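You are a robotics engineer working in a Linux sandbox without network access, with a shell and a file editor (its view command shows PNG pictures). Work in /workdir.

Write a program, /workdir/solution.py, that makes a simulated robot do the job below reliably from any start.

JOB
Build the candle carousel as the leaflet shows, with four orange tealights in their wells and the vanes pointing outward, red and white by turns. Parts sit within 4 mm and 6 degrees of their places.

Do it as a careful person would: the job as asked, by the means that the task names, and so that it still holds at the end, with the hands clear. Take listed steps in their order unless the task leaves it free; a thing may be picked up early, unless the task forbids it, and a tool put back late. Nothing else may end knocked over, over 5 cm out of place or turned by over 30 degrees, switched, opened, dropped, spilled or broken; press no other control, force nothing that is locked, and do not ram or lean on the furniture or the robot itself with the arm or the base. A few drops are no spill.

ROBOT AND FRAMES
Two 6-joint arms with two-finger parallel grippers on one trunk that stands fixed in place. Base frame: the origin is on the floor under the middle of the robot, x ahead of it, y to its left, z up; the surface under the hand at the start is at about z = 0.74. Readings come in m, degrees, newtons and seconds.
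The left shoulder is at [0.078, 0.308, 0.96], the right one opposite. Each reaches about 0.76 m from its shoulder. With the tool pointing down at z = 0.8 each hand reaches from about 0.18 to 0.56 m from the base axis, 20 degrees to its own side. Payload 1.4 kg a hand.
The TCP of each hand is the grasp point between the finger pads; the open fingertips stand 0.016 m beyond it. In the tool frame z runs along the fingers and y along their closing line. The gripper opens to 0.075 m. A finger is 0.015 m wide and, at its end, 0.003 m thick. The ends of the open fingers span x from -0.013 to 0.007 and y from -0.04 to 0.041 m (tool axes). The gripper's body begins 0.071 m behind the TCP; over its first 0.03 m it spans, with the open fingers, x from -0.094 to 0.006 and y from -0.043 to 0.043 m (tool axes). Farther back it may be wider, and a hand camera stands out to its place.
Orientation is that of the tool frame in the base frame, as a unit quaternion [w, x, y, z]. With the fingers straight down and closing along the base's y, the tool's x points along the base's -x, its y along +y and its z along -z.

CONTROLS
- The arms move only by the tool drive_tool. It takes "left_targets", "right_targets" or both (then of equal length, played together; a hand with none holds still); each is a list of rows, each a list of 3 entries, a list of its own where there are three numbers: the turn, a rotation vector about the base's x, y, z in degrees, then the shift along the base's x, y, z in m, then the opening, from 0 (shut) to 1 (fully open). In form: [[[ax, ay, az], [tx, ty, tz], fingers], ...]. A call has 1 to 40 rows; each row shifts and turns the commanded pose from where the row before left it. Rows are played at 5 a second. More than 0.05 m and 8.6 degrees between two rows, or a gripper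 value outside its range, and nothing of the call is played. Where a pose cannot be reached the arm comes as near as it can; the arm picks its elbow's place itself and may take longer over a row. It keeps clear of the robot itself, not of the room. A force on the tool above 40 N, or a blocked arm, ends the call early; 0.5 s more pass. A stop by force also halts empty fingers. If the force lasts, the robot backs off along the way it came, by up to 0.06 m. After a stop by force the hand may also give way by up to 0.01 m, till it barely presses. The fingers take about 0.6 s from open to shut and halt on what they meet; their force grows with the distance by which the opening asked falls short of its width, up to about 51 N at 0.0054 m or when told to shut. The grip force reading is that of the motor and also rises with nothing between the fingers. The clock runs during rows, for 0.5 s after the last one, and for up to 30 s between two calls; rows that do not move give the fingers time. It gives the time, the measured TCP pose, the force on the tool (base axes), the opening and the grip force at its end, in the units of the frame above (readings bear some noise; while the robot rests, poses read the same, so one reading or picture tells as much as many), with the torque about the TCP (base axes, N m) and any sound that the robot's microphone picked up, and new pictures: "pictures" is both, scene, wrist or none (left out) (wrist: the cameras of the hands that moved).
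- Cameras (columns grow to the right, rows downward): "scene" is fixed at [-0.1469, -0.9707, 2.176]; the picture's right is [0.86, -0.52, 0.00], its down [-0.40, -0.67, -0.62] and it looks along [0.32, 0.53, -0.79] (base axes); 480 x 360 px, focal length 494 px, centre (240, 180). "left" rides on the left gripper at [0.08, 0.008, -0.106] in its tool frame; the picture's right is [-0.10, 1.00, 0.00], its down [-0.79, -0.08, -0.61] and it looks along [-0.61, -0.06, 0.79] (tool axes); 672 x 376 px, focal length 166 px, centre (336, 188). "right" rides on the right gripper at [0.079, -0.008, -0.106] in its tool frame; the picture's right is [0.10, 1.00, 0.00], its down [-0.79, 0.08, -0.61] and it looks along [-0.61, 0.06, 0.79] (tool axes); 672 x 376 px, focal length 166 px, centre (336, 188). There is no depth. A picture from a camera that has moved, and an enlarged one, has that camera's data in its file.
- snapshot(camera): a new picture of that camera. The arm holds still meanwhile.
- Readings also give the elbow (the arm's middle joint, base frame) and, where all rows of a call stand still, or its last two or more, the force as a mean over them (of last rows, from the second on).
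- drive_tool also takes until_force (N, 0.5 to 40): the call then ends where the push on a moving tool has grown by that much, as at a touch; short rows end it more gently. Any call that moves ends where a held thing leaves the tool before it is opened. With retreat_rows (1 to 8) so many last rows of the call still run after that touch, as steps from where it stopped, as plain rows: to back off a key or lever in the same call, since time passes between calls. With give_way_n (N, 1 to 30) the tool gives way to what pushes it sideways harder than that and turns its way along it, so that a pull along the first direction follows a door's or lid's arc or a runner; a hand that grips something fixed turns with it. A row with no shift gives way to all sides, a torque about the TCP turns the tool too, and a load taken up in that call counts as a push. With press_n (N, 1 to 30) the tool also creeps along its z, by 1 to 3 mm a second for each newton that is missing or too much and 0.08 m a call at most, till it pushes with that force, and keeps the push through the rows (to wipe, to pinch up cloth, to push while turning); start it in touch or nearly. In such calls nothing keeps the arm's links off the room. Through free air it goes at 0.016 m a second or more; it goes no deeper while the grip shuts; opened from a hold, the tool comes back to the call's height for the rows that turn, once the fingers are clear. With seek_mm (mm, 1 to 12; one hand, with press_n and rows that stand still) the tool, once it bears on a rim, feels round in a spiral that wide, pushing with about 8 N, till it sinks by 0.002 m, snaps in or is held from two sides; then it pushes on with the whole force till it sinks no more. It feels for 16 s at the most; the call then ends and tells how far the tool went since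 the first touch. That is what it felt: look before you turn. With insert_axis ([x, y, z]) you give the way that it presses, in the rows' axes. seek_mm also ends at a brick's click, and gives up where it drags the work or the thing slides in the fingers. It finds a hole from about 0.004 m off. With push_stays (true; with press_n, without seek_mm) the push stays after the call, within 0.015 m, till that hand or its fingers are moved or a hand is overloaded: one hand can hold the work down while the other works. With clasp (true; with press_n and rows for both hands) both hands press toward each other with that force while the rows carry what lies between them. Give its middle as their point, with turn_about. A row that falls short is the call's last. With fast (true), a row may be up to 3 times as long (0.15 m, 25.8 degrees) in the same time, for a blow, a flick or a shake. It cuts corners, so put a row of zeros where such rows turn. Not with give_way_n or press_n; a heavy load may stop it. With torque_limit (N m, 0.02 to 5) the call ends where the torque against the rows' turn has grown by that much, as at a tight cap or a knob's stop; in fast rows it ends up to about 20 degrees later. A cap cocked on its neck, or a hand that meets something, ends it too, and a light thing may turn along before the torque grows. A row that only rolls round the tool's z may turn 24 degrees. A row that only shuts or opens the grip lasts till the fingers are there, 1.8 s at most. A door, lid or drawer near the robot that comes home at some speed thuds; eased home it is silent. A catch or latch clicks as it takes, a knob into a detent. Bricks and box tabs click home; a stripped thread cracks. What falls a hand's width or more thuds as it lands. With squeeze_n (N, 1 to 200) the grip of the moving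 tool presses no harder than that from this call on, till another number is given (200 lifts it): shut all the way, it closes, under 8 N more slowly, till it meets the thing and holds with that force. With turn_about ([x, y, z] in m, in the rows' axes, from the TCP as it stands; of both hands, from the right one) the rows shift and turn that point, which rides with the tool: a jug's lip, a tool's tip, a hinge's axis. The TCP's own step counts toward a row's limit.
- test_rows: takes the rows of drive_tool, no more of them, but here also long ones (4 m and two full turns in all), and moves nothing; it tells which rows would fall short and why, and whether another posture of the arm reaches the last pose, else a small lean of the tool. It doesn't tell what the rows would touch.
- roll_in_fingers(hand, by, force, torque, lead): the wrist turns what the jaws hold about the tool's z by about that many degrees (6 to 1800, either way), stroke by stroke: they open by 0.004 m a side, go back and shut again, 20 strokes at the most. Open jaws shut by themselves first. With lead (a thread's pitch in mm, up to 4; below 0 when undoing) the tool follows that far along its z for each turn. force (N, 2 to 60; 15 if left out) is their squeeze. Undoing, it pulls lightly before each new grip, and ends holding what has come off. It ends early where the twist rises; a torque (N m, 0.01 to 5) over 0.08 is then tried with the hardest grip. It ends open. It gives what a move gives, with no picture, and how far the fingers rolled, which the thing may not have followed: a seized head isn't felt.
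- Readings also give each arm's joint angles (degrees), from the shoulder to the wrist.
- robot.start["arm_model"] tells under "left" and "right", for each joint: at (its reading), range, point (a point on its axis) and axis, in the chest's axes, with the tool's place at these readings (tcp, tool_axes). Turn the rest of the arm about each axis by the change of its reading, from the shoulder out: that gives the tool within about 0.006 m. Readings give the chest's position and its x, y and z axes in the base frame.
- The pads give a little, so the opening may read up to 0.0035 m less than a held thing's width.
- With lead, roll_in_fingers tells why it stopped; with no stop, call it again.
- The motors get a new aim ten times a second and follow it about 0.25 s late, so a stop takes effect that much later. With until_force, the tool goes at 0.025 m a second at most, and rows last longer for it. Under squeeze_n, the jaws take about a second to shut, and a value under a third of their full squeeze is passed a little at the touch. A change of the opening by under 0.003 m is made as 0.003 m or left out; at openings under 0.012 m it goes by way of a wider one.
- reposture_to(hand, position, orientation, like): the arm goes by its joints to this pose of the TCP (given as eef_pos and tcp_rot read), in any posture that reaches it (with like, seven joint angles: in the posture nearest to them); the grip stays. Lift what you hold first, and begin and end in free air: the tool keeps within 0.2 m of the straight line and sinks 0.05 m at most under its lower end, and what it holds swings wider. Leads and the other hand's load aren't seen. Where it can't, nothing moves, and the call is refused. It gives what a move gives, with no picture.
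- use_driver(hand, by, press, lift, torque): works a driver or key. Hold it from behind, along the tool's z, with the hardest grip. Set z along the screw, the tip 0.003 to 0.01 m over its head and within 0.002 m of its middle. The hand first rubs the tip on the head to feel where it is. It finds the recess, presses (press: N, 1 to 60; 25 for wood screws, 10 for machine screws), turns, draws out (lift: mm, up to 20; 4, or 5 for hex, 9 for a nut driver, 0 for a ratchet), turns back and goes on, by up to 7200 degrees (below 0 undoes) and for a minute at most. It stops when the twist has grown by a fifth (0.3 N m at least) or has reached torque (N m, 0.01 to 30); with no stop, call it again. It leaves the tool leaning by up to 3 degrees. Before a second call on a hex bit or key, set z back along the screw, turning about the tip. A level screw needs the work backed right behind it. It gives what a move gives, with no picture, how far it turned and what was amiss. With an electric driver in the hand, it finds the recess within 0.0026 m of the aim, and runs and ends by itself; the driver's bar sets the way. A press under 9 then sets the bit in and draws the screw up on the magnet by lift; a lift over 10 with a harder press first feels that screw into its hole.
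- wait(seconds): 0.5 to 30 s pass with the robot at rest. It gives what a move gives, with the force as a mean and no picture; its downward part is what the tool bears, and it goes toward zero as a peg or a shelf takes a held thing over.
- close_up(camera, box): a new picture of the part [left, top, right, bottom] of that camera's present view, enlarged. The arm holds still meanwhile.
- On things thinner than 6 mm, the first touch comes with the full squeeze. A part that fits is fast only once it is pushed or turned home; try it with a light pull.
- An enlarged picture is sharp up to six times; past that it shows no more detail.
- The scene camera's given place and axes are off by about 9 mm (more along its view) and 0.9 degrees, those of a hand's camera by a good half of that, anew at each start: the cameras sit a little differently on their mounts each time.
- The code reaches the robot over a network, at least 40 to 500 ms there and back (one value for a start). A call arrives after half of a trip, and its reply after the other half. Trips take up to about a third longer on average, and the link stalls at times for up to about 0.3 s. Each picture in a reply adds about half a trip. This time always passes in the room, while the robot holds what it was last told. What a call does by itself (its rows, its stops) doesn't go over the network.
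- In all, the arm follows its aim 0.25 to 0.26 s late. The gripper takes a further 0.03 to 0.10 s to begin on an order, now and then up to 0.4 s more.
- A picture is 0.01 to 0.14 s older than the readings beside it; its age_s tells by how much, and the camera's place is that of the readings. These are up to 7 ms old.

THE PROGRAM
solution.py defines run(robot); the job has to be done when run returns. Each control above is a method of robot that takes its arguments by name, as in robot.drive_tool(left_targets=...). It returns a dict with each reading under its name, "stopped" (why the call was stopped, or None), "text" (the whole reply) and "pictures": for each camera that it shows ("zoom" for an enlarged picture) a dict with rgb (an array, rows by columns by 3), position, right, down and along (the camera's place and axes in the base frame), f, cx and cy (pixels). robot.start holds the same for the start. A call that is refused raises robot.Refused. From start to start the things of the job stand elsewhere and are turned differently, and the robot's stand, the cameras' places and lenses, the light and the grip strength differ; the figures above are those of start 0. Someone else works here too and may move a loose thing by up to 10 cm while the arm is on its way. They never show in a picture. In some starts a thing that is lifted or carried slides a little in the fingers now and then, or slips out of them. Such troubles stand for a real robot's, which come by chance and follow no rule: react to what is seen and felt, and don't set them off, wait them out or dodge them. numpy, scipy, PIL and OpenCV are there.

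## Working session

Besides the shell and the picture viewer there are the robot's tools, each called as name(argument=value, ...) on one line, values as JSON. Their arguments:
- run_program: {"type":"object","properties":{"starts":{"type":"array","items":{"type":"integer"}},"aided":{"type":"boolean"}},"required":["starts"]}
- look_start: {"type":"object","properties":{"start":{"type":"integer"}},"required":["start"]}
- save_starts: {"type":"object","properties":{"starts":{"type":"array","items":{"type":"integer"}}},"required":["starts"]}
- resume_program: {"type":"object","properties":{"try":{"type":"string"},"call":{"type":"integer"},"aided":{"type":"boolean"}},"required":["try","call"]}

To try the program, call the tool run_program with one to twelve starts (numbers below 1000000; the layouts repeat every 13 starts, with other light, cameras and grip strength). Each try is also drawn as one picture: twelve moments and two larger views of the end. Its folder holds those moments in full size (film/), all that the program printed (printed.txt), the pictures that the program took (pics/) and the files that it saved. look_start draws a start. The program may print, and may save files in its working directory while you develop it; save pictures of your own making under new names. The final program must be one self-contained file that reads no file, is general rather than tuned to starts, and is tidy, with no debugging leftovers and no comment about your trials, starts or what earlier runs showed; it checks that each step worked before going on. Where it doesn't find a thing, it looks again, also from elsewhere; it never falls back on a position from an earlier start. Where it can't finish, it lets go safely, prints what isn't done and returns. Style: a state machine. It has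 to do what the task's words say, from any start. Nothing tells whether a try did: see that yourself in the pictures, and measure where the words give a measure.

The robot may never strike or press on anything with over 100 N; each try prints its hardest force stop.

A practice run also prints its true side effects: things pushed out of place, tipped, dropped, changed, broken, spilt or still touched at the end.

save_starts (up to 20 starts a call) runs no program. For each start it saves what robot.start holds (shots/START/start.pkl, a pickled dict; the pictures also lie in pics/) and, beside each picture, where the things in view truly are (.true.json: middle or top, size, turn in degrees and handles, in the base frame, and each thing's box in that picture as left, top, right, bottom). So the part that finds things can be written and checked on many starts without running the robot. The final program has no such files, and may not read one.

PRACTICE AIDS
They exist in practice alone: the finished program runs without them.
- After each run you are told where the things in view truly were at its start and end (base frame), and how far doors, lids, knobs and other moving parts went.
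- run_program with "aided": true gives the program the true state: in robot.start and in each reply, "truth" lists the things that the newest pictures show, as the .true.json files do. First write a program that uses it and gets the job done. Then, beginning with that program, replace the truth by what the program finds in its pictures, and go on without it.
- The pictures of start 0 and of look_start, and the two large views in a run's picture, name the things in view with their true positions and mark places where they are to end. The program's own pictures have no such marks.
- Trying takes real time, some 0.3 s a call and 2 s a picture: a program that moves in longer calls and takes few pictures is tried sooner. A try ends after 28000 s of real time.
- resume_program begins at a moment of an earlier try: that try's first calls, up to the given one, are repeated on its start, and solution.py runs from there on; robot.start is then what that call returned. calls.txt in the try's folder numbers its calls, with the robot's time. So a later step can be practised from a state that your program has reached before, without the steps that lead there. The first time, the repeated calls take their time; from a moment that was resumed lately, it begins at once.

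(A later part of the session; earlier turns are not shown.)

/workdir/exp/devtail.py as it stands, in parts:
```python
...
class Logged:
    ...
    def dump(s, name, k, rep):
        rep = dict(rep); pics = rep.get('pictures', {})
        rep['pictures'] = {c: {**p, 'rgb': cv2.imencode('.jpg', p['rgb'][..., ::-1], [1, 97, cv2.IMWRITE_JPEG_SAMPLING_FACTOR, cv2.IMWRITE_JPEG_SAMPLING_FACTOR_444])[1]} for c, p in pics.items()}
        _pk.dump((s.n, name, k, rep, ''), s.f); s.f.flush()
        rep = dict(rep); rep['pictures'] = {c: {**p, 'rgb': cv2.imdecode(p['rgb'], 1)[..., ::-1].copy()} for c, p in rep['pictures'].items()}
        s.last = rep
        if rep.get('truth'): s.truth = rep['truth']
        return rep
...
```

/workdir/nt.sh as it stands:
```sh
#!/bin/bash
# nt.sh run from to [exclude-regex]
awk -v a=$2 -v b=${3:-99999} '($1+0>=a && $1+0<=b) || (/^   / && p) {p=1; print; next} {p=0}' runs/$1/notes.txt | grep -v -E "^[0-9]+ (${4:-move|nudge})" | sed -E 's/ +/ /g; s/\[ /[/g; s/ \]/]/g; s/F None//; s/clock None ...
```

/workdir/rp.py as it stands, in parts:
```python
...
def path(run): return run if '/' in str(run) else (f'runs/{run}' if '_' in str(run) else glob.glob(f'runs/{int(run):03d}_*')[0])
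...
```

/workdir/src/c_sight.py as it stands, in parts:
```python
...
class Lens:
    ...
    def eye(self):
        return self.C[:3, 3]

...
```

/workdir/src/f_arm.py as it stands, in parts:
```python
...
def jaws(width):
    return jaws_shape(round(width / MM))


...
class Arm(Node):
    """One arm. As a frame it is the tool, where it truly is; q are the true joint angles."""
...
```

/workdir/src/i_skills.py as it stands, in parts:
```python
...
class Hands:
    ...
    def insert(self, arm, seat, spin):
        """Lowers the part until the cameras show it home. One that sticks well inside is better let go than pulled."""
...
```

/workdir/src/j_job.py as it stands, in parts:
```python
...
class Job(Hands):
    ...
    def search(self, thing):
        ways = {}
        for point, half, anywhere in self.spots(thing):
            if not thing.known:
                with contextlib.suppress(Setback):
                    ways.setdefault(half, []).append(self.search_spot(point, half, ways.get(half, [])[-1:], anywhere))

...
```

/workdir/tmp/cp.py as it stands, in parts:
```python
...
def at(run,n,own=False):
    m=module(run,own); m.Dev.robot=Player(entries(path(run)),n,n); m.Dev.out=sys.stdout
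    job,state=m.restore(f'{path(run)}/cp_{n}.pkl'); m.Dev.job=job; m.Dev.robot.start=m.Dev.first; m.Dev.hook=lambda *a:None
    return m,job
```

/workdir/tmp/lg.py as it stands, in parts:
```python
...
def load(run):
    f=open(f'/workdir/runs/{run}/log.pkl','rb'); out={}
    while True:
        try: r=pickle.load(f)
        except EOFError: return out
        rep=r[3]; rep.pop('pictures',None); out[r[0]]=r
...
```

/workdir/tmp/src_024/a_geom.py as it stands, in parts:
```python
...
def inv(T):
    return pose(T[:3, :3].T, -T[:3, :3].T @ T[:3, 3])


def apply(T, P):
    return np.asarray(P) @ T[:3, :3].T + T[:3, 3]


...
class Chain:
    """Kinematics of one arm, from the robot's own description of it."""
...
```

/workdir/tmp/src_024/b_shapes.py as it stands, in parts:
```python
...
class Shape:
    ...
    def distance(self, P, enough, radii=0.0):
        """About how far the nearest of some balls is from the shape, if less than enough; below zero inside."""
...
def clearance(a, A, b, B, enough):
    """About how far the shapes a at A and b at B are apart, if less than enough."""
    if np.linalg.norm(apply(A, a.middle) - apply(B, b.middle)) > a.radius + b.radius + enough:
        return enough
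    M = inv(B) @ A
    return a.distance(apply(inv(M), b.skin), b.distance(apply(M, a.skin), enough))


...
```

```bash
cd /workdir && cat src/j_job.py
```

```text
# ---------------------------------------------------------------- the job, as a state machine

def seats_of(scene):
    """All places, in the leaflet's order of steps."""
    base, spindle, hub = (scene.of_kind(kind)[0] for kind in (BASE, SPINDLE, HUB))
    return [[Seat(TEALIGHT, base, well, 0, 6.2, 0.6, 3) for well in WELLS],
            [Seat(SPINDLE, base, (0, 0, 0), 0, 20, 1.0, 0.5)],
            [Seat(TREE, spindle, (0, 0, 150), 0, 130, 1.3, 1.5)],
            [Seat(HUB, spindle, (0, 0, 150), -30, 17, 1.0, 0.5)],
            [Seat(kind, hub, SOCKET_RADIUS * heading(a), -13.5, 13.5, 0.7, turn=a)
             for kind, a in zip(VANES * 3, SOCKETS)],
            [Seat(FINIAL, hub, (0, 0, 0), -10, 10, 0.9)]]


class Job(Hands):
    """Each state is a method that gives the next state, or None at the end."""

    MOST_SETBACKS, MOST_IN_A_ROW = 60, 14
    ROUNDS = [(depth, limit) for limit in (1.8, 3.3, 4.5, 6.5, 7.5, 9, 12, 99)
              for depth in range(3) if limit > 1.5 + 2 * depth]

    def __init__(self, robot):
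        super().__init__(robot)
        self.steps, self.hub = seats_of(self.scene), self.scene.of_kind(HUB)[0]
        self.uncalibrated = list(self.scene.arms)
        self.arm = self.part = self.seats = self.seat = self.spin = self.turn = self.trouble = None
        self.shunned = {thing: [] for thing in self.scene.things}
        self.setbacks = self.in_a_row = self.with_this_grip = self.reviews = 0

    def run(self, state):
        while state:
            note('state', self, state)
            try:
                state = state()
            except (Setback, self.robot.Refused) as trouble:
                note('setback', trouble)
                self.trouble, self.setbacks, self.in_a_row = trouble, self.setbacks + 1, self.in_a_row + 1
                hopeless = self.setbacks > self.MOST_SETBACKS or self.in_a_row > self.MOST_IN_A_ROW
                state = self.finish if hopeless else self.recover

    def open_seats(self, kind=None):
        """The empty places of the first step that isn't done."""
        for step in self.steps:
            if not all(seat.part for seat in step):
                return [seat for seat in step if not seat.part and kind in (None, seat.kind)]
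        return []

    def spots(self, thing):
        """Squares of the table in which to look for a thing, the likeliest first.
        Each has its middle, half its size, and whether things off the boards count too."""
        base = self.scene.base.middle
        if thing.kind is LEAFLET:
            yield from [(base + (0.2, 0, 0), 0.18, False)] * 2
            return
        if thing.seen:
            yield from [(thing.middle, half, True) for half in (0.13, 0.07, 0.17)]
        quarters = [(x, y, 0.11) for x in (-0.11, 0.11) for y in (-0.08, 0.08)]
        for x, y, half in [(0, 0, 0.17), *quarters, (0, 0, 0.17)]:
            yield self.scene.beside_base(thing.kind) + (x, y, 0), half, self.scene.surveyed
        if thing.kind not in FLAT:
            side = np.sign(self.scene.beside_base(thing.kind)[1] - base[1])
            for y, x in itertools.product((0, 0.22, 0.44, -0.22, -0.44), (0.35, 0.57)):
                yield np.array([x, base[1] + y * side, TABLE]), 0.12, True

    def search(self, thing):
        ways = {}
        for point, half, anywhere in self.spots(thing):
            if not thing.known:
                with contextlib.suppress(Setback):
                    ways.setdefault(half, []).append(self.search_spot(point, half, ways.get(half, [])[-1:], anywhere))

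    def get_bearings(self):
        """Finds the base, and learns on it how each arm and its camera truly stand."""
        scene, arm = self.scene, self.uncalibrated[0]
        for each in sorted(scene.arms, key=lambda a: -a.sign * a.T[1, 3]):
            self.park(each)
        lookout = (0.33, (0.25, 0.15, 0.33)[self.in_a_row % 3] * arm.sign, 1.06)
        self.travel(arm, arm.solve(pose(frame(-EZ, -EX) @ rot(-EY * 15 * RAD), lookout))[0])
        whole = arm.view(self.robot.snapshot(camera=arm.side)['pictures'][arm.side])
        arm.cast = whole.table_cast(WORK_AREA[130:300, 80:170])
        view = arm.look([(x, y * arm.sign, TABLE) for x in (0.33, 0.62) for y in (-0.2, 0.3)], 0)
        if scene.base.known:
            scene.sight_base(arm, view)
        else:
            scene.scan(arm, view, [BASE])
        if not scene.base.known:
            raise Setback('the base is not found')
        self.calibrate(arm)
        self.uncalibrated.pop(0)
        return self.get_bearings if self.uncalibrated else self.survey

    def survey(self):
        scene = self.scene
        for thing in sorted(scene.things, key=lambda t: t.kind is LEAFLET):
            self.search(thing)
        note('missing', [t.kind.name for t in scene.things if not t.known])
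        note('things', scene)
        scene.surveyed = True
        return self.choose

    def best_plan(self, parts, rounds):
        """The part, the seat and the turn of the hub of the first plan that is good enough, or None.
        Each round gives a number of hand-overs and a limit to the cost. The wells are filled from the far side,
        as the hand leans over the near ones."""
        shoulder = self.nearer_arm(parts[0].middle).shoulder
        seats = sorted(self.open_seats(), key=lambda seat: -np.linalg.norm(seat.mouth - shoulder))
        angles = [0]
        if seats[0].kind in VANES:
            angles = [0, 60] if len(seats) == 6 else sorted(range(-150, 181, 30), key=abs)

        @functools.lru_cache(maxsize=None)
        def planner(part, _turn):
            return Planner(self.scene, part, self.shunned[part])

        @functools.lru_cache(maxsize=None)
        def cost(depth, turn, seat, part):
            with self.hub.supposed(self.hub.spun(turn * RAD)):
                plan = part.kind is seat.kind and planner(part, turn).toward([seat]).pick(depth)
            return plan[0] - 0.5 * (turn == 0) + RANDOM.uniform(0, 0.7 * self.in_a_row) if plan else np.inf

        for (depth, limit), turn, seat, part in itertools.product(rounds, angles, seats, parts):
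            if cost(depth, turn, seat, part) < limit:
                note('plan', part.kind.name, depth, round(cost(depth, turn, seat, part), 2), turn)
                return part, seat, turn * RAD
        return None

    def choose(self):
        """Settles on the next part: one that needs no hand-over, if there is such a one."""
        scene, seats = self.scene, self.open_seats()
        if not seats:
            return self.review
        needed = [t for t in scene.loose() if t.kind in [seat.kind for seat in seats]]
        for thing in scene.of_kind(*BOARDS) * bool(self.in_a_row) + needed:
            self.search(thing)
        loose = sorted((t for t in needed if t.known), key=lambda t: (len(self.shunned[t]), t.middle[0]))
        if not loose:
            self.in_a_row += 4
            raise Setback(f'the {needed[0].kind.name} is not found')
        plan = not self.in_a_row and len(loose) > 1 and self.best_plan(loose, self.ROUNDS[:2])
        self.part = plan[0] if plan else loose[0]
        return self.locate

    def locate(self):
        """Takes a close look at the part and at what lies round it."""
        part, arm = self.part, self.nearer_arm(self.part.middle)
        self.park(arm.partner)
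        if not self.inspect(arm, part):
            part.lose()
            raise Setback(f'the {part.kind.name} is not where it was')
        note('things', self.scene, part)
        known = [t for t in self.scene.loose() if t.known]
        self.look_round(arm, part)
        for thing in known:
            if not thing.known:
                note('gone', thing.kind.name)
                self.search(thing)
        return self.plan

    def plan(self):
        """Settles on the part's seat, and on how the hub is to stand for it. After a setback it may sit already."""
        for seat in self.open_seats(self.part.kind):
            if self.in_a_row % 3 and np.linalg.norm(seat.miss(self.part)) < 0.005:
                self.seat = seat
                self.part.attach(seat.host)
                return self.check
        plan = self.best_plan([self.part], self.ROUNDS)
        if not plan:
            return self.dislodge
        self.seats, self.turn = [plan[1]], plan[2]
        return self.turn_rotor if self.turn else self.pick

    def dislodge(self):
        """A part that offers no grip is first left for later; then it is pushed to another place."""
        self.shunned[self.part].append(np.eye(4))
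        if len(self.shunned[self.part]) > 1:
            self.push(self.part)
        raise Setback(f'the {self.part.kind.name} offers no grip where it lies')

    def turn_rotor(self):
        """Turns the hub; while it has no vanes, it is enough to count its sockets from another one."""
        hub = self.hub
        goal = hub.spun(self.turn)
        if len(self.open_seats()) == 6:
            hub.local = goal
        for _ in range(4):
            turn = gap(hub.local, goal)[5]
            if abs(turn) > 18 * RAD:
                self.turn_hub(hub, turn)
        return self.pick

    def pick(self):
        part = self.part
        planner = Planner(self.scene, part, self.shunned[part])
        for self.seats in (self.seats, self.open_seats(part.kind)):
            plan = cheapest(planner.toward(self.seats).pick)
            if plan:
                break
        else:
            raise Setback(f'no grip is found for the {part.kind.name}')
        _, self.arm, grip = plan
        self.shunned[part].append(grip.source.G)
        self.with_this_grip = 0
        self.park(self.arm.partner)
        self.pick_up(self.arm, part, grip)
        return self.carry

    def carry(self):
        """Goes to the seat if the grip will do for that; else passes the part to the other hand."""
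        arm, part = self.arm, self.part
        square = arm.grip.askew and abs(part.local[1, 1]) > 0.99
        held = Grip(inv(part.local), min(arm.grip.width, arm.width + 0.003), good=arm.grip.good or square)
        planner = Planner(self.scene, part).toward(self.seats)

        def plan_for(depth):
            if depth:
                return planner.hand_over(arm, held, depth)
            cost, j = planner.fittings(arm, [held], 2.5).best(0)
            return (cost, None, planner.places[j]) if held.good and cost < np.inf else None

        plan = cheapest(plan_for)
        if not plan and self.seats != self.open_seats(part.kind):
            self.seats = self.open_seats(part.kind)
            return self.carry
        if not plan:
            return self.put_aside
        note('carry', round(plan[0], 2), 'hand over' if plan[1] else 'fit')
        if not plan[1]:
            self.seat, self.spin = plan[2]
            return self.fit
        self.pass_on(arm, *plan[1:])
        self.arm, self.with_this_grip = arm.partner, self.with_this_grip + 0.5
        return self.carry if self.with_this_grip < 4 else self.put_aside

    def put_aside(self):
        """Lays the part down, so as to take it up in a better way."""
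        self.lay_down(self.arm)
        raise Setback(f'the {self.part.kind.name} had to be laid down')

    def fit(self):
        self.line_up(self.arm, self.seat, self.spin)
        self.insert(self.arm, self.seat, self.spin)
        if self.part.kind is FINIAL:
            self.level_rotor(self.arm, self.seat)
        self.let_go(self.arm, self.seat.host)
        return self.check

    def check(self):
        part, seat = self.part, self.seat
        seat.part = part.seat = None
        if not self.confirm(seat, part):
            part.attach(None)
            raise Setback(f'the {part.kind.name} does not sit in its place')
        seat.part, part.seat = part, seat
        self.in_a_row = 0
        return self.review if self.reviews and not self.open_seats() else self.choose

    def review(self):
        """Looks the whole carousel over; what is not clearly in its place gets a closer check."""
        scene, ways = self.scene, []
        self.reviews += 1
        unsure = [seat for step in self.steps for seat in step if seat.kind not in (SPINDLE, HUB)]
        middle = (self.hub.middle + scene.base.middle) / 2
        for arm, elevation in zip(scene.arms * 2, (55, 55, 30, 30)):
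            if unsure:
                self.park(arm.partner)
                self.face(arm, middle, 0.25, from_above(elevation, ways, 40), [seat.part.sight() for seat in unsure])
                view = arm.look(np.vstack([seat.part.corners for seat in unsure] + [self.hub.corners]), 0.015)
                ways.append(unit(middle - view.eye))
                scene.sight_base(arm, view)
                self.sight_host(arm, view, self.hub)
                unsure = [seat for seat in unsure
                          if not (scene.track(arm, view, seat.part, doubt(1, 2)) and self.sits(seat, seat.part))]
        note('unsure', [s.kind.name for s in unsure])
        if unsure and self.reviews < 4:
            self.seat, self.part = unsure[0], unsure[0].part
            return self.check
        return self.finish

    def recover(self):
        """After a setback: finds out what the hands have, draws them clear, and takes the job up again."""
        scene, part = self.scene, self.part
        for arm in scene.arms:
            arm.relax()
        holder = next((arm for arm in scene.arms if arm.held), None)
        vanished = holder and isinstance(self.trouble, Vanished) and holder.width < 0.003
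        if vanished or (holder and not holder.grip.fits(holder.width)):
            holder.held = None
            part.lose()
            part.local = shifted(part.T, (TABLE - part.corners[:, 2].min()) * EZ)
            holder.fingers(holder.grip.loose)
        for arm in scene.arms:
            if not arm.held and self.room(arm).slack(arm.q, arm.width) < 0.004:
                with contextlib.suppress(Setback):
                    arm.withdraw()
        if holder and holder.held:
            self.arm, self.with_this_grip = holder, self.with_this_grip + 1
            if self.seat and self.seat.kind is part.kind and np.linalg.norm(self.seat.miss(part)[:2]) < 0.02:
                rise = self.seat.depth + HOVER - self.seat.miss(part)[2]
                holder.glide(shifted(holder.T, np.clip(rise, 0.002, 0.16) * self.seat.T[:3, 2]), 0.006, wholly=False)
            if self.in_a_row % 3 == 2:
                self.sight_carousel(holder.partner)
            return self.carry if self.with_this_grip < 4 else self.put_aside
        if self.uncalibrated or not scene.surveyed:
            return self.get_bearings if self.uncalibrated else self.survey
        eye = scene.arms[self.in_a_row % 2]
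        if self.in_a_row % 3 == 2:
            self.park(eye.partner)
            self.sight_carousel(eye)
        elif self.in_a_row % 3 == 1 and any(vane.seat for vane in scene.of_kind(*VANES)):
            self.sight_rotor(eye, self.hub)
        return self.check if part and part.parent and not part.seat else self.choose

    def finish(self):
        """Lays down what is still held, takes the hands away, and tells what isn't done."""
        for arm in sorted(self.scene.arms, key=lambda arm: not arm.held):
            for step in [self.lay_down] * bool(arm.held) + [self.park]:
                with contextlib.suppress(Setback, self.robot.Refused):
                    step(arm)
        missing = [seat.kind.name for step in self.steps for seat in step if not seat.part]
        print(f'Not in place: {", ".join(missing)} ({self.trouble}).' if missing else 'The carousel is built.')


def run(robot):
    job = Job(robot)
    job.run(job.get_bearings)
```

```bash
cd /workdir && cat tmp/lg.py && cat tmp/cp.py && ls runs | tail -40 && ls runs/033_start1508 | head -20 && cat src/h_plan.py | sed -n 1,260p
```

```text
import pickle,sys,numpy as np
np.set_printoptions(precision=3,suppress=True,linewidth=200)
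def load(run):
    f=open(f'/workdir/runs/{run}/log.pkl','rb'); out={}
    while True:
        try: r=pickle.load(f)
        except EOFError: return out
        rep=r[3]; rep.pop('pictures',None); out[r[0]]=r
if __name__=='__main__':
    L=load(sys.argv[1])
    for n in map(int,sys.argv[2].split(',')):
        _,name,k,rep,_=L[n]
        print(n,name,{a:(len(b) if isinstance(b,list) else b) for a,b in k.items()}); print('   ',rep['text'][:int(sys.argv[3]) if len(sys.argv)>3 else 500])
import sys; sys.path.insert(0,'/workdir')
from rp import *
def at(run,n,own=False):
    m=module(run,own); m.Dev.robot=Player(entries(path(run)),n,n); m.Dev.out=sys.stdout
    job,state=m.restore(f'{path(run)}/cp_{n}.pkl'); m.Dev.job=job; m.Dev.robot.start=m.Dev.first; m.Dev.hook=lambda *a:None
    return m,job
027_start24
027_start25
028_start16
029_start1301
029_start1302
029_start1303
029_start1304
029_start1305
029_start1306
029_start1307
029_start1309
029_start1310
029_start1311
029_start1312
030_start1304
031_start1307
032_start1402
032_start1403
032_start1404
032_start1405
032_start1406
032_start1407
032_start1408
032_start1409
032_start1410
032_start1411
032_start1412
032_start1414
033_start1501
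033_start1502
033_start1503
033_start1504
033_start1505
033_start1506
033_start1508
033_start1509
033_start1510
033_start1511
033_start1512
033_start1513
calls.txt
cp_0.pkl
cp_100.pkl
cp_106.pkl
cp_121.pkl
cp_153.pkl
cp_155.pkl
cp_161.pkl
cp_171.pkl
cp_200.pkl
cp_202.pkl
cp_208.pkl
cp_219.pkl
cp_23.pkl
cp_265.pkl
cp_267.pkl
cp_274.pkl
cp_286.pkl
cp_317.pkl
cp_319.pkl


# ---------------------------------------------------------------- keeping clear

TRANSIT, BULK = 0.012, 0.006
TRUNK = [block((-100, -560, 700), (182, 560, 840), 50), block((-100, -360, 800), (110, 360, 905), 50),
         block((-150, -100, 900), (126, 100, 1500), 50)]
UNSURVEYED = block((100, -900, 700), (900, 900, 915), 30)
YONDER = [block((-50, -600, 0), (500, -115, 70), 20), block((-500, 600, 0), (500, 800, 700), 30),
          block((180, -250, 0), (500, 300, 300), 20)]


class Room:
    """What an arm has to keep clear of. partner gives the other arm's joints and opening, if it counts.
    A load is a shape with its pose in the tool frame."""

    def __init__(self, scene, arm, partner=None, skip=None):
        self.arm, self.balls = arm, np.zeros((0, 3))
        things = [t for t in scene.things if t.seen and t is not skip and t is not arm.held]
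        if not partner:
            things = [t for t in things if t is not arm.partner.held]
        solids = [(t.shape, t.T, BULK * (t.kind is LEAFLET)) for t in things] + [(s, np.eye(4), BULK) for s in TRUNK]
        if not scene.surveyed:
            solids.append((UNSURVEYED, np.eye(4), BULK))
        if partner:
            T, self.balls = arm.partner.balls(partner[0])
            solids += [(jaws(partner[1]), T, 0.001), (PALM, T, BULK)]
        self.sure = len(solids)
        leaflet, board = scene.of_kind(LEAFLET)[0], scene.of_kind(VANE_BOARD)[0]
        for zone, beside in zip(YONDER, (board, scene.base, None if leaflet.known else scene.base)):
            if beside and beside.known:
                solids.append((zone, pose(None, [*beside.T[:2, 3], TABLE]), 0))
        self.solids, self.inverses = solids, [inv(T) for _, T, _ in solids]
        self.middles = np.array([apply(T, shape.middle) for shape, T, _ in solids])
        self.radii = np.array([shape.radius + extra for shape, _, extra in solids])

    def near(self, points, reach, count):
        far = np.linalg.norm(self.middles[:count, None] - points, axis=2).min(1)
        return np.flatnonzero(far < self.radii[:count] + reach)

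    def slack(self, q, width, load=None, enough=0.025):
        """How far the arm is from touching anything; bulky parts are to stay a little farther off."""
        T, balls = self.arm.balls(q)
        least = min(enough, (balls[:, 2] - Arm.RADII).min() - TABLE - BULK)
        bodies = [(jaws(width), T, 0), (PALM, T, BULK)] + ([(load[0], T @ load[1], 0)] if load else [])
        for shape, B, extra in bodies:
            least = min(least, apply(B, shape.corners)[:, 2].min() - TABLE - extra)
            for others, radii in ((self.balls, Arm.RADII[:len(self.balls)]), (balls[:7], Arm.RADII[:7])):
                least = min(least, shape.distance(apply(inv(B), others), least + BULK, radii) - BULK)
            for i in self.near(apply(B, shape.middle), shape.radius + least + extra, None if extra else self.sure):
                other, O, more = self.solids[i]
                least = min(least, clearance(shape, B, other, O, least + extra + more) - extra - more)
        for i in self.near(balls, Arm.RADII.max() + least + BULK, None):
            least = self.solids[i][0].distance(apply(self.inverses[i], balls), least + BULK, Arm.RADII) - BULK
        apart = np.linalg.norm(balls[:, None] - self.balls, axis=2) - Arm.RADII[:, None] - Arm.RADII[:len(self.balls)]
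        return min(least, apart.min(initial=1) - 2 * BULK)

    def free_line(self, A, B, width, margins, load=None):
        """Whether the tool can go straight from A to B; margins gives the slack needed at both ends (mm)."""
        step = gap(A, B)
        shares = np.linspace(0, 1, int(np.linalg.norm(step[:3]) / 0.012) + 2)
        q, room = self.arm.solve(np.array([nudged(A, s * step) for s in shares]))
        needs = np.interp(shares, (0, 1), margins) * MM
        free = (self.slack(p, width, load, need + 1e-4) >= need for p, need in zip(q, needs))
        return room.min() > 1.5 * RAD and all(free)

    def waypoints(self, A, B):
        """Joint angles of poses by which the tool might get from A to B."""
        vias = [shifted(T, h * EZ) for T in (A, B) for h in (0.02, 0.05, 0.1, 0.16)] + [home_pose(self.arm)]
        vias += [backed(T, d) for T in (A, B) for d in (0.03, 0.07)]
        vias += [shifted(T, d * heading(k * math.pi / 3)) for T in (A, B) for d in (0.04, 0.1) for k in range(6)]
        middle = (A[:3, 3] + B[:3, 3]) / 2
        places = middle * (1, 1, 0) + RANDOM.uniform((-0.17, -0.15, 0.9), (0.05, 0.15, 1.13), (50, 3))
        q, room = self.arm.solve(np.concatenate([vias, poses(hand_turns(self.arm, middle, 50), places)]))
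        return q[room > 2 * RAD]

    def route(self, goal, width, load=None):
        """A free way to the joint angles goal, as the corners of a path; a narrow one only if no wide one is found."""
        arm = self.arm
        ends = [(arm.pose_at(q), self.slack(q, width, load)) for q in (arm.q, goal)]

        def spread(A, B):
            step = gap(A, B)
            return np.linalg.norm(step[:3]) + 0.15 * np.linalg.norm(step[3:])

        def spare(q, margin):
            T = arm.pose_at(q)
            slack = self.slack(q, width, load)
            return slack if slack >= min(margin, *(s - 0.001 + 12 * margin * spread(E, T) for E, s in ends)) else None

        def passable(a, b, margin):
            marks = [arm.pose_at(q) for q in np.linspace(a, b, 5)]
            length, s = sum(map(spread, marks, marks[1:])) + 1e-6, 0.0
            while s < 1:
                slack = spare(b + s * (a - b), margin)
                if slack is None:
                    return False
                s += max(0.005, slack - 0.004) / length
            return True

        for margin in (TRANSIT, 0.007, 0.004, 0.002):
            nodes = np.vstack([arm.q, goal, self.waypoints(ends[0][0], ends[1][0])])
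            usable = functools.lru_cache(maxsize=None)(lambda i: i == 1 or spare(nodes[i], margin) is not None)
            path = shortest_way(nodes, lambda i, j: usable(j) and passable(nodes[i], nodes[j], margin))
            if path:
                return path
        raise Setback(f'no free way for the {arm.side} arm')


def shortest_way(nodes, linked, tries=400):
    """The postures on the shortest way from the first of the nodes to the second, or None."""
    far = np.linalg.norm((nodes[:, None] - nodes) * (1, 1, 0.8, 0.5, 0.5, 0.3), axis=2) + 0.05
    ways, queue = {0: []}, [(far[0, j] + far[j, 1], far[0, j], j, 0) for j in range(1, len(nodes))]
    heapq.heapify(queue)
    while queue and tries and 1 not in ways:
        _, cost, i, before = heapq.heappop(queue)
        if i not in ways:
            tries -= 1
            if linked(before, i):
                ways[i] = ways[before] + [nodes[i]]
                for j in set(range(len(nodes))) - set(ways):
                    heapq.heappush(queue, (cost + far[i, j] + far[j, 1], cost + far[i, j], j, i))
    return ways.get(1)


def home_pose(arm):
    return pose(frame(-EZ, -heading(0.25 * arm.sign)) @ rot(-EY * 10 * RAD), (0.27, 0.36 * arm.sign, 1.03))


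def hand_turns(arm, point, count, low=(-15, -45, -100), high=(95, 45, 100)):
    """Random orientations of the tool near a point: leaning outward, leaning aside and rolled, in degrees."""
    angles = RANDOM.uniform(low, high, (count, 3)) * (-RAD, RAD, RAD)
    return frame(-EZ, (arm.shoulder - point) * (1, 1, 0)) @ Rotation.from_euler('YXZ', angles).as_matrix()


def strain(q, room, care=1.0):
    """How awkward postures are: near the joints' ends, across the trunk, with the wrist bent aside, or stretched out,
    which counts by the care that the work takes, since a stretched arm follows small steps poorly."""
    turn, _, elbow, _, aside, roll = np.moveaxis(q / RAD, -1, 0)
    cost = np.exp(-room / (7 * RAD)) * 2 + (np.maximum(turn - 40, 0) / 25) ** 2 + ((aside - 90) / 55) ** 2
    cost += (roll / 150) ** 2 + care * (np.maximum(70 - elbow, 0) / 30) ** 2
    return np.where(room > 4.5 * RAD, cost, np.inf)


# ---------------------------------------------------------------- where to look from

def vantage(scene, arm, point, distance, rate, sights, tries=30):
    """Joint angles from which the arm's camera sees the point. rate(ways, q) gives the cost of lines of sight;
    each sight is some points that are to show, and the thing to which they belong."""
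    count, other = 4000, arm.partner
    R, lens = hand_turns(arm, point, count), arm.lens(np.eye(4))
    ways = np.einsum('nij,nj->ni', R, lens.rays(RANDOM.uniform((0.27, 0.14), (0.73, 0.4), (count, 2)) * lens.size))
    farther = RANDOM.uniform(1, 1.4, count)
    T = poses(R, point - ways * distance * farther[:, None] - R @ lens.eye)
    q, room = arm.solve(T)
    uv = lens.project((np.vstack([points[:12] for points, _ in sights]) - T[:, None, :3, 3]) @ R)[0]
    cost = np.nan_to_num(rate(ways, q) + 0.2 * np.linalg.norm(q - arm.q, axis=1)) + 0.3 * strain(q, room)
    cost += 0.6 * farther + 3 * (1 - lens.inside(uv, 5).mean(1)) + np.where(T[:, 2, 3] > TABLE + 0.1, 0, np.inf)
    space, found = Room(scene, arm, (other.q, other.width)), []
    for i in np.argsort(cost)[:600]:
        if cost[i] == np.inf or len(found) == tries or (found and cost[i] > min(found)[0]):
            break
        if space.slack(q[i], arm.width, arm.load, 0.016) > 0.015:
            hidden = max(hidden_share(scene, arm, T[i], space.balls, *sight) for sight in sights)
            found.append((cost[i] + 3 * hidden, i))
    if not found and distance > 0.3:
        raise Setback(f'the {arm.side} arm finds no place to look from')
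    return q[min(found)[1]] if found else vantage(scene, arm, point, 1.2 * distance, rate, sights)


def hidden_share(scene, arm, T, balls, X, thing):
    """How many of the points X of a thing would be hidden by others with the tool at T."""
    eye = arm.lens(T).eye
    rays = unit(X - eye)
    along = np.clip(rays @ (balls - eye).T, 0, np.linalg.norm(X - eye, axis=1)[:, None])
    hidden = (np.linalg.norm(eye + along[..., None] * rays[:, None] - balls, axis=2) < Arm.RADII).any(1)
    for shape, B in scene.blockers(thing, arm) + [(jaws(arm.width), T)]:
        hidden |= shape.hides(apply(inv(B), X), apply(inv(B), eye))
    return hidden.sum() / max(len(X), 1)


def from_above(elevation, others=(), apart=50, tried=()):
    """Rates lines of sight: they are to look down by about that many degrees, to differ from the others
    by the angle apart, and a little from those that were tried."""
    def rate(ways, _):
        cost = ((np.arcsin(-ways[:, 2]) / RAD - elevation) / 25) ** 2
        for other, least in [(way, apart) for way in others] + [(way, 30) for way in tried]:
            cost += 4 * (1 - np.minimum(np.arccos(np.abs(ways @ other).clip(0, 1)) / (least * RAD), 1)) ** 2
        return cost
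    return rate


# ---------------------------------------------------------------- how to get a part to its seat

SPINS = np.array([pose(rot(EZ * a * RAD)) for a in range(0, 360, 10)])


class Seat:
    """A place on a host. The part's tip (a height on its axis) goes in at the mouth by depth, if it is aimed to within
    leeway; it is let go when it has no more than fall to go. All are given in mm."""

    def __init__(self, kind, host, mouth, tip, depth, leeway, fall=0.0, turn=0.0):
        self.kind, self.host, self.part = kind, host, None
        self.tip, self.depth, self.leeway, self.fall = tip * MM * EZ, depth * MM, leeway, fall * MM
        self.local = pose(rot(EZ * turn), np.array(mouth) * MM - self.tip - self.depth * EZ)

    @property
    def T(self):
        return self.host.T @ self.local

    @property
    def mouth(self):
        return apply(self.T, self.tip + self.depth * EZ)

    def miss(self, part):
        """How far the part's tip is from where it belongs, in the seat's axes."""
        return apply(inv(self.T) @ part.T, self.tip) - self.tip

    def raised(self, height):
        return self.T @ pose(None, height * EZ)

    def course(self, arm, q, height):
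        """The part's pose at a height over the seat, and the slant of its way. Through the mouth it goes on the arc
        that the shoulder gives alone, which leaves the other joints exact; it comes upright when it is well inside."""
        _, points, axes = arm.chain.links(q)
        speed, over = cross(axes[1], self.mouth - points[1]), height - self.depth + 0.0005
        slant = speed / speed[2] if over > -0.0045 else EZ
        T = shifted(self.raised(height), (slant - EZ) * over)
        lean = max(over + min(0.55 * (self.depth - self.fall), 0.011), 0) / speed[2]
        return turn_about(apply(T, self.tip), axes[1] * lean) @ T, slant


def spins_of(kind):
    return SPINS[:1] if kind in VANES else SPINS


class Choices:
    """For each of some grips, the best of some poses of the part at which an arm can hold it, worked out when asked.
    clear(grip, j, T) tells whether pose number j, with the tool at T, is free."""

    def __init__(self, arm, grips, places, rise, clear, care, ease=0.0):
        self.grips, self.clear, self.found = grips, clear, {}
        self.tools = places @ np.array([g.G for g in grips])[:, None]
        ends = map(arm.solve, (self.tools, shifted(self.tools, rise * EZ)))
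        self.costs = np.maximum(*(strain(q, room + ease, care) for q, room in ends)) + [[g.cost] for g in grips]
        self.least = self.costs.min(1)

    def best(self, i):
        """The cost and the number of the pose for grip i; the cost is infinite if there is none."""
        if i not in self.found:
            order = [j for j in np.argsort(self.costs[i])[:24] if self.costs[i, j] < np.inf]
            free = ((self.costs[i, j], j) for j in order if self.clear(self.grips[i], j, self.tools[i, j]))
            self.found[i] = next(free, (np.inf, None))
        return self.found[i]

    def possible(self, count):
        """The numbers of the best grips that will do."""
        order = [i for i in np.argsort(self.least) if self.least[i] < np.inf]
        return list(itertools.islice((i for i in order if self.best(i)[0] < np.inf), count))
```

```bash
cd /workdir && cat > tmp/meet.py <<'E'
import sys,glob,re,os,pickle; sys.path.insert(0,'/workdir'); sys.path.insert(0,'/workdir/tmp')
from lg import load
import collections
runs=[os.path.basename(p) for p in sorted(glob.glob('/workdir/runs/0[23]*')) if os.path.exists(p+'/log.pkl')]
out={}
for r in runs:
    try: L=load(r)
    except Exception as e: print(r,'err',e); continue
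    ev=[]
    rows=[]
    for n,(_,name,k,rep,_) in sorted(L.items()):
        t=rep.get('text','')
        m=re.search(r'(left|right) hand out of reach.*',t)
        if m: ev.append((n,m.group(0)[:150]))
        if 'left_joint angles' in rep: rows.append((n,rep['left_joint angles'],rep['right_joint angles'],rep['left_gripper_width'],rep['right_gripper_width'],m.group(0) if m else None))
    out[r]=rows
    if ev: print(r,len(ev),ev[:2])
pickle.dump(out,open('/workdir/tmp/meet.pkl','wb'))
E
time ./py tmp/meet.py
```

```text
024_start0 7 [(929, 'right hand out of reach, approached as far as the arm can: row 6 (row 6: joint 4 at its end (1 is at the shoulder); short by 0.005 m and 0.0 degrees)'), (942, "right hand out of reach, approached as far as the arm can: row 8 (row 8: the arm would meet the robot's body; short by 0.014 m and 5.0 degrees)")]
024_start4 3 [(779, 'right hand out of reach, approached as far as the arm can: row 1 (row 1: the arm is stretched; short by 0.007 m and 1.0 degrees)'), (917, 'right hand out of reach, approached as far as the arm can: row 1 (row 1: joint 4 at its end (1 is at the shoulder); short by 0.037 m and 4.0 degrees)')]
024_start7 1 [(999, "right hand out of reach, approached as far as the arm can: row 1 (row 1: the arm can't take that pose from this posture; short by 0.008 m and 1.0 degr")]
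027_start23 4 [(356, "right hand out of reach, approached as far as the arm can: row 4 (row 4: the arm would meet the robot's body; short by 0.004 m and 0.0 degrees)"), (373, "right hand out of reach, approached as far as the arm can: row 1 (row 1: the arm would meet the robot's body; short by 0.003 m and 0.0 degrees)")]
033_start1501 2 [(318, 'left hand out of reach, approached as far as the arm can: row 4 (row 4: the arm would meet the other arm; short by 0.003 m and 0.0 degrees)'), (321, 'right hand out of reach, approached as far as the arm can: row 1 (row 1: the arm would meet the other arm; short by 0.013 m and 1.0 degrees)')]
033_start1503 22 [(986, 'left hand out of reach, approached as far as the arm can: row 1 (row 1: the arm would meet the other arm; short by 0.004 m and 0.0 degrees)'), (989, 'left hand out of reach, approached as far as the arm can: row 1 (row 1: the arm would meet the other arm; short by 0.01 m and 2.0 degrees)')]
033_start1508 29 [(573, 'right hand out of reach, approached as far as the arm can: row 1 (row 1: the arm would meet the other arm; short by 0.005 m and 1.0 degrees)'), (576, 'left hand out of reach, approached as far as the arm can: row 1 (row 1: the arm would meet the other arm; short by 0.011 m and 1.0 degrees)')]
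real	0m11.639s
user	0m8.640s
sys	0m1.350s
```

```bash
cd /workdir && sed -n 260,500p src/h_plan.py
```

```text
class Planner:
    """Finds the grips, and hand-overs if need be, by which one part gets to one of some seats."""

    def __init__(self, scene, part, shunned=()):
        self.scene, self.part, self.shunned = scene, part, shunned
        self.grips, self.spins = grips_of(part.kind), spins_of(part.kind)
        self.rooms = {arm: Room(scene, arm, skip=part) for arm in scene.arms}
        self.starts = {arm: self.pickings(arm) for arm in scene.arms}
        self.places = self.endings = None

    def toward(self, seats):
        self.places = [(seat, spin) for seat in seats for spin in self.spins]
        self.endings = {arm: self.fittings(arm, self.grips) for arm in self.scene.arms}
        return self

    def fittings(self, arm, grips, ease=0):
        """The ways to fit the part; ease cuts the margins, for a grip that has turned out a little unlike its plan."""
        room, margins = Room(self.scene, arm, skip=self.part), (1 - ease, 1.5 - ease)

        def clear(grip, j, T):
            seat = self.places[j][0]
            hover = shifted(T, (seat.depth + HOVER) * seat.T[:3, 2])
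            return (room.free_line(T, hover, grip.width + 0.004, margins)
                    and room.free_line(T, backed(T, STANDOFF), grip.loose, margins))

        choices = Choices(arm, grips, np.array([seat.raised(0.7 * seat.fall) @ spin for seat, spin in self.places]),
                          self.places[0][0].depth + HOVER, clear, 5, ease * RAD)
        choices.least[[not grip.good for grip in grips]] = np.inf
        return choices

    def pickings(self, arm):
        """The ways to take the part up. One that stands in a rack must not be twisted, or it jams in its hole."""
        room, racked = self.rooms[arm], self.scene.rack_of(self.part)
        margins = (0.3, 2.5 if racked or self.shunned else 5)

        def clear(grip, _, T):
            return (room.free_line(T, backed(T, STANDOFF), grip.wide, margins)
                    and room.free_line(T, shifted(T, STANDOFF * EZ), grip.width, (0.3, 3)))

        choices = Choices(arm, self.grips, self.part.T @ self.spins, STANDOFF, clear, 1.5)
        if racked:
            choices.least[[grip.twists for grip in self.grips]] = np.inf
        for G in self.shunned:
            alike = np.array([grip.resembles(G) for grip in self.grips])
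            choices.least += 1.5 * alike
            choices.costs += 1.5 * alike[:, None]
        return choices

    def meeting(self, giver, held, prices):
        """The best way to pass the part from the grip held into one of the other arm's grips, which have their prices:
        (cost, the grip, the giver's tool pose), or None."""
        taker, count = giver.partner, 1000
        grips = [g.turned(a * RAD) for g in prices for a in range(0, 360, 20)] if len(self.spins) > 1 else prices
        grips = [g for g in grips if hands_apart(held, g)]
        if not grips:
            return None
        places = RANDOM.uniform((0.3, -0.17, 0.86), (0.45, 0.17, 1.06), (count, 3))
        A = poses(hand_turns(giver, places.mean(0), count, (-10, -50, -110), (100, 50, 110)), places)
        B = (A @ inv(held.G))[:, None] @ np.array([g.G for g in grips])
        qa, room = giver.solve(A)
        qb, other_room = taker.solve(B)
        cost = (strain(qa, room) + 2 * (places[:, 2] - 0.86))[:, None] + strain(qb, other_room)
        cost += [prices[g.source] + 1 for g in grips]
        fifth = np.partition(cost, 4, axis=0)[4]
        cost[cost > fifth] = np.inf
        for i, j in zip(*np.unravel_index(np.argsort(cost, None)[:90], cost.shape)):
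            if cost[i, j] == np.inf:
                break
            grip = grips[j]
            if (self.rooms[giver].slack(qa[i], held.wide, (self.part.shape, inv(held.G))) > TRANSIT
                    and Room(self.scene, taker, (qa[i], held.width), self.part).free_line(
                        B[i, j], backed(B[i, j], STANDOFF), grip.wide, (1, 4))
                    and Room(self.scene, giver, (qb[i, j], grip.width), self.part).free_line(
                        A[i], backed(A[i], STANDOFF), held.loose, (0, 2))):
                return cost[i, j], grip, A[i]
        return None

    def hand_over(self, giver, held, depth):
        """A meeting from which the part can be fitted after depth hand-overs in all, or None."""
        ends = self.endings[giver.partner]
        if depth == 1:
            return self.meeting(giver, held, {self.grips[i]: ends.best(i)[0] for i in ends.possible(14)})
        goals = [self.grips[i] for i in self.endings[giver].possible(14)]
        grips = [g for g in self.grips
                 if not (g.askew or g.snug) and any(len(self.spins) > 1 or hands_apart(g, goal) for goal in goals)]
        for _ in range(8):
            first = self.meeting(giver, held, {g: g.cost for g in grips})
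            if not first:
                break
            second = self.hand_over(giver.partner, first[1], 1)
            if second:
                return first[0] + second[0], *first[1:]
            grips = [g for g in grips if not g.resembles(first[1].source.G)]
        return None

    def pick(self, depth):
        """The cost, the arm and the grip with which to take the part up for depth hand-overs, or None."""
        options = []
        for arm, picks in self.starts.items():
            ends = self.endings[arm]
            least = picks.least + (0 if depth else ends.least)
            for i in picks.possible(6 // depth) if depth else np.argsort(least):
                if least[i] >= min([np.inf] + [option[0] for option in options]):
                    break
                cost, j = picks.best(i)
                if cost < np.inf:
                    grip = self.grips[i].turned(j * 10 * RAD)
                    rest = self.hand_over(arm, grip, depth) if depth else ends.best(i)
                    options += [(cost + rest[0], arm, grip)] if rest and rest[0] < np.inf else []
        return min(options, key=lambda option: option[0], default=None)


def cheapest(plan_for):
    """The plan that costs least; more hand-overs are only tried while they might pay."""
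    best = None
    for depth in range(3):
        if not best or best[0] > 1 + 2 * depth:
            best = min(filter(None, (best, plan_for(depth))), key=lambda plan: plan[0], default=None)
    return best


@functools.lru_cache(maxsize=30000)
def hands_apart(held, grip):
    """Whether a hand can come and take the grip while another has the grip held."""
    if grip.G[:3, 2] @ held.G[:3, 2] > 0.5:
        return False
    return (clearance(jaws(held.loose), held.G, jaws(grip.wide), grip.G, 0.004) > 0.003
            and clearance(PALM, held.G, PALM, grip.G, 0.016) > 0.015)


def swept(T, hub, turn):
    """The poses through which T passes as it is turned with the hub."""
    steps = np.linspace(0, turn, int(abs(turn) / (5 * RAD)) + 2)
    return steps, np.array([turn_about(hub.T[:3, 3], hub.T[:3, 2] * a) @ T for a in steps])


def fork_for(scene, hub, turn):
    """The arm, the seated vane and the grip with which the hub can be swung farthest toward the turn, and how far."""
    options = []
    for arm, vane, grip in itertools.product(scene.arms, scene.of_kind(*VANES), forks()):
        if vane.seat:
            steps, tools = swept(vane.T @ grip.G, hub, turn)
            costs = np.maximum.accumulate(strain(*arm.solve(tools)))
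            costs += grip.cost + 15 * grip.width + 2.5 * np.abs(steps - turn)
            k = np.argmin(costs)
            if costs[k] < np.inf and abs(steps[k]) > 15 * RAD:
                options.append((costs[k], arm, vane, grip, steps[k]))
    for _, arm, vane, grip, reach in sorted(options, key=lambda option: option[0])[:150]:
        free = True
        for step in (0, reach, reach / 2):
            with hub.supposed(hub.spun(step)):
                T = vane.T @ grip.G
                free = free and Room(scene, arm, skip=vane).free_line(T, backed(T, STANDOFF), grip.loose, (1.5, 3))
        if free:
            return arm, vane, grip, reach
    raise Setback('no way is found to turn the hub')


def pushed(part, A, way):
    """Where a part should come to lie if shut fingers go that way from the pose A."""
    T, spread, count = part.T, 0.55 * part.shape.radius, 14
    for B in (shifted(A, way * (k + 1) / count) for k in range(count)):
        if clearance(jaws(SHUT), B, part.shape, T, 0.002) < 0.0005:
            middle = apply(T, part.shape.middle)
            lever = cross(EZ, apply(B, FINGERTIP * EZ) - middle) / spread
            slide = np.linalg.solve(np.eye(3) + np.outer(lever, lever), way / count)
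            T = shifted(turn_about(middle, EZ * (lever @ slide) / spread) @ T, slide)
    return T


def pushes(scene, arm, part):
    """Ways to push the part with shut fingers, the easiest first: the tool's pose, its way, and the part's new pose."""
    count, corners = 3000, part.corners
    points = 0.25 * part.middle + 0.75 * RANDOM.choice(corners, count)
    ways = 0.06 * unit(RANDOM.normal(size=(count, 3)) * (1, 1, 0))
    A = poses(hand_turns(arm, part.middle, count, (-10, -25, -110), (50, 25, 110)), points - 0.45 * ways)
    A = backed(A, FINGERTIP)
    heights = corners[:, 2].min() + RANDOM.choice((0.004, 0.013), count)
    A[:, 2, 3] = heights - (A[:, 2, :3] @ jaws(SHUT).corners.T).min(1)
    along = np.einsum('nij,ni->nj', A[:, :3, :3], unit(ways))
    cost = np.maximum(strain(*arm.solve(A)), strain(*arm.solve(shifted(A, ways))))
    cost += 3 * np.minimum(along[:, 2], 0) ** 2 + np.minimum(along[:, 0], 0) ** 2 + RANDOM.uniform(0, 0.5, count)
    before, during = Room(scene, arm), Room(scene, arm, skip=part)
    others = [t for t in scene.things if t.known and t is not part]
    for i in itertools.takewhile(lambda i: cost[i] < np.inf, np.argsort(cost)[:600]):
        B = shifted(A[i], ways[i])
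        if before.free_line(A[i], backed(A[i], STANDOFF), SHUT, (3, 5)) and during.free_line(A[i], B, SHUT, (2.5, 2.5)):
            T = pushed(part, A[i], ways[i])
            if (np.linalg.norm(apply(T, part.shape.corners) - corners, axis=1).max() > 0.02
                    and all(clearance(part.shape, shifted(T, 0.003 * EZ), t.shape, t.T, 0.001) > 0 for t in others)):
                yield arm, A[i], ways[i], T


def push_for(scene, part):
    """The push that should leave the most ways to take the part up, nearer to the middle of the table."""
    options, arms = [], [] if scene.rack_of(part) else scene.arms
    for arm, A, way, T in itertools.chain(*(itertools.islice(pushes(scene, arm, part), 25) for arm in arms)):
        ahead = apply(T, part.shape.middle)[0]
        if ahead > min(0.36, part.middle[0]):
            with part.supposed(T):
                grips = sum(len(picks.possible(12)) for picks in Planner(scene, part).starts.values())
            options.append((grips - 30 * abs(ahead - 0.42), (arm, A, way, T)))
            if grips >= 12:
                break
    if not options:
        raise Setback(f'no way is found to take or push the {part.kind.name}')
    return highest(options)[1]


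def resting_place(scene, arm):
    """The tool's pose for laying the held part down on a free spot, as low and as upright as may be."""
    part, count, base = arm.held, 4000, scene.base.middle
    places = RANDOM.uniform((0.32, base[1] - 0.33, 0), (0.48, base[1] + 0.33, 0), (count, 3))
    T = poses(hand_turns(arm, places.mean(0), count, (-15, -60, -120), (80, 60, 120)), places)
    upward = (T @ part.local)[:, 2]
    lowest = (upward[:, :3] @ part.shape.corners.T).min(1)
    T[:, 2, 3] = TABLE + RANDOM.choice((0.003, 0.012), count) - lowest - upward[:, 3]
    cost = strain(*arm.solve(T)) + 100 * (T[:, 2, 3] + upward[:, 3] + upward[:, :3] @ part.shape.middle)
    cost += 8 * np.arccos(upward[:, 2].clip(-1, 1)) * (part.kind in (TEALIGHT, TREE, HUB, *VANES))
    room = Room(scene, arm)
    for i in np.argsort(cost)[:1500]:
        if (cost[i] < np.inf and room.free_line(T[i], shifted(T[i], STANDOFF * EZ), arm.grip.wide, (2, 12), arm.load)
                and room.free_line(T[i], backed(T[i], STANDOFF), arm.grip.wide, (2, 4))):
            return T[i]
    raise Setback(f'no free spot is found for the {part.kind.name}')
```

```bash
cd /workdir && cat > tmp/meet2.py <<'E'
import sys,glob,re,os,pickle; sys.path.insert(0,'/workdir'); sys.path.insert(0,'/workdir/tmp')
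from cp import *
np.set_printoptions(precision=1,suppress=True,linewidth=200)
def pairs(m,job,ql,qr,wl,wr):
    L,R=job.scene.arms
    if L.side!='left': L,R=R,L
    out={}
    def balls(a,q):
        P=a.parent.local; a.parent.local=np.eye(4); r=a.balls(q); a.parent.local=P; return r
    TL,bl=balls(L,ql); TR,br=balls(R,qr)
    d=np.linalg.norm(bl[:,None]-br,axis=2)-m.Arm.RADII[:,None]-m.Arm.RADII
    out['bb%d,%d'%np.unravel_index(d.argmin(),d.shape)]=d.min()
    for nm,(T,w,o) in {'L':(TL,wl,br),'R':(TR,wr,bl)}.items():
        for sn,s in (('jaw',m.jaws(w)),('palm',m.PALM)):
            out[nm+sn+'-b']=s.distance(m.apply(m.inv(T),o),0.1,m.Arm.RADII)
    for sn,s in (('jaw',m.jaws(wl)),('palm',m.PALM)):
        for tn,t in (('jaw',m.jaws(wr)),('palm',m.PALM)):
            out['L'+sn+'-R'+tn]=m.clearance(s,TL,t,TR,0.1)
    return out
if __name__=='__main__':
  D=pickle.load(open('/workdir/tmp/meet.pkl','rb'))
  for run,ns in (('033_start1501',(317,318,321,322,323)),('033_start1503',(985,986,989)),('033_start1508',(570,572,573))):
    m,job=at(run,0)
    for n,ql,qr,wl,wr,t in D[run]:
        if n in ns:
            o=pairs(m,job,np.array(ql)[m.Chain.JOINTS]*m.RAD,np.array(qr)[m.Chain.JOINTS]*m.RAD,wl,wr)
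            print(run,n,wl,wr,{k:round(v*1000) for k,v in o.items() if v<0.06},t and t[:5])
E
./py tmp/meet2.py; W=170 ./nt.sh 033_start1501 305 330 "steer|measure|track|nudge"; W=170 ./nt.sh 033_start1503 965 990 "steer|measure|track|nudge"
```

```text
033_start1501 317 0.029 0.029 {'bb9,13': 16, 'Ljaw-b': 50, 'Rjaw-b': 0, 'Rpalm-b': 2, 'Ljaw-Rjaw': 13, 'Ljaw-Rpalm': 29, 'Lpalm-Rjaw': 16, 'Lpalm-Rpalm': 18} None
033_start1501 318 0.029 0.029 {'bb9,13': 15, 'Rjaw-b': -8, 'Rpalm-b': -2, 'Ljaw-Rjaw': 12, 'Ljaw-Rpalm': 32, 'Lpalm-Rjaw': 15, 'Lpalm-Rpalm': 24} left 
033_start1501 321 0.029 0.029 {'bb9,13': 15, 'Rjaw-b': -8, 'Rpalm-b': -2, 'Ljaw-Rjaw': 12, 'Ljaw-Rpalm': 32, 'Lpalm-Rjaw': 15, 'Lpalm-Rpalm': 24} right
033_start1501 322 0.029 0.029 {'bb9,9': 23, 'Ljaw-b': -14, 'Lpalm-b': 12, 'Rjaw-b': 46, 'Rpalm-b': 42, 'Ljaw-Rjaw': 13, 'Ljaw-Rpalm': 4, 'Lpalm-Rjaw': 25, 'Lpalm-Rpalm': 13} None
033_start1501 323 0.029 0.029 {} None
033_start1503 985 0.0072 0.0168 {'bb9,9': 24, 'Ljaw-b': 47, 'Lpalm-b': 59, 'Rjaw-b': 18, 'Rpalm-b': 10, 'Ljaw-Rjaw': 36, 'Ljaw-Rpalm': 35, 'Lpalm-Rjaw': 30, 'Lpalm-Rpalm': 26} None
033_start1503 986 0.0072 0.0168 {'bb9,9': 24, 'Ljaw-b': 47, 'Lpalm-b': 59, 'Rjaw-b': 18, 'Rpalm-b': 9, 'Ljaw-Rjaw': 36, 'Ljaw-Rpalm': 35, 'Lpalm-Rjaw': 29, 'Lpalm-Rpalm': 26} left 
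033_start1503 989 0.0072 0.0168 {'bb9,9': 24, 'Ljaw-b': 47, 'Lpalm-b': 59, 'Rjaw-b': 18, 'Rpalm-b': 9, 'Ljaw-Rjaw': 36, 'Ljaw-Rpalm': 35, 'Lpalm-Rjaw': 29, 'Lpalm-Rpalm': 26} left 
033_start1508 572 0.0683 0.007 {'bb13,9': 46, 'Ljaw-b': 1, 'Lpalm-b': 25, 'Ljaw-Rjaw': 36, 'Ljaw-Rpalm': 27, 'Lpalm-Rjaw': 57, 'Lpalm-Rpalm': 48} None
033_start1508 573 0.0683 0.007 {'bb13,9': 46, 'Ljaw-b': 1, 'Lpalm-b': 25, 'Ljaw-Rjaw': 36, 'Ljaw-Rpalm': 27, 'Lpalm-Rjaw': 57, 'Lpalm-Rpalm': 48} right
309 enter left tip [1.19 0.64 3.88] tilt [-1.71 -1.59 0.] sd [0.19 0.32 0.42 0.25 0.18 3.15] q [41.33 10.65 102.32 33.72 85.81 -4.84]  true[366. 19. 938.] d[4.3 -5.04 0.1
318 setback the left arm fell short
318 state RECOVER tree clock 510.6 real 453 cpu 33
322 move left [-0.33 -9.71 -20.34 30.1 -0.13 -0.26] [0.05 0.73 1.37 -1.38 -0.07 -0.22]
322 state CARRY tree clock 521.7 real 468 cpu 33
322 carry 0.01 fit
322 state FIT tree clock 521.7 real 468 cpu 33
323 move right [-47.18 -39.21 21.41 37.33 8.12 -0.74] [-0.23 0.3 0.53 -0.6 0.09 -0.44]
324 move left [0.44 -7.15 8.94 -9.08 1.57 1.58] [-0.42 0.33 0.18 -0.22 -1.09 -0.99]
327 move right [45.91 31.04 -12.37 -47.56 -8.66 -0.44] [0.14 0.03 -0.07 0.28 0.11 -0.07]
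982 enter left tip [2.04 -0.57 5.11] tilt [-0.5 -1.16 0.1] sd [0.14 0.14 0.13 0.12 0.11 0.17] q [27.99 33.14 70.33 70.11 98.02 54.92]  true[408. 79. 934.] d[-4.81 4.94 -1
986 setback the left arm fell short
986 state RECOVER white vane clock 1656.1 real 1549 cpu 122
989 setback the left arm fell short
989 state RECOVER white vane clock 1658.8 real 1553 cpu 122
```

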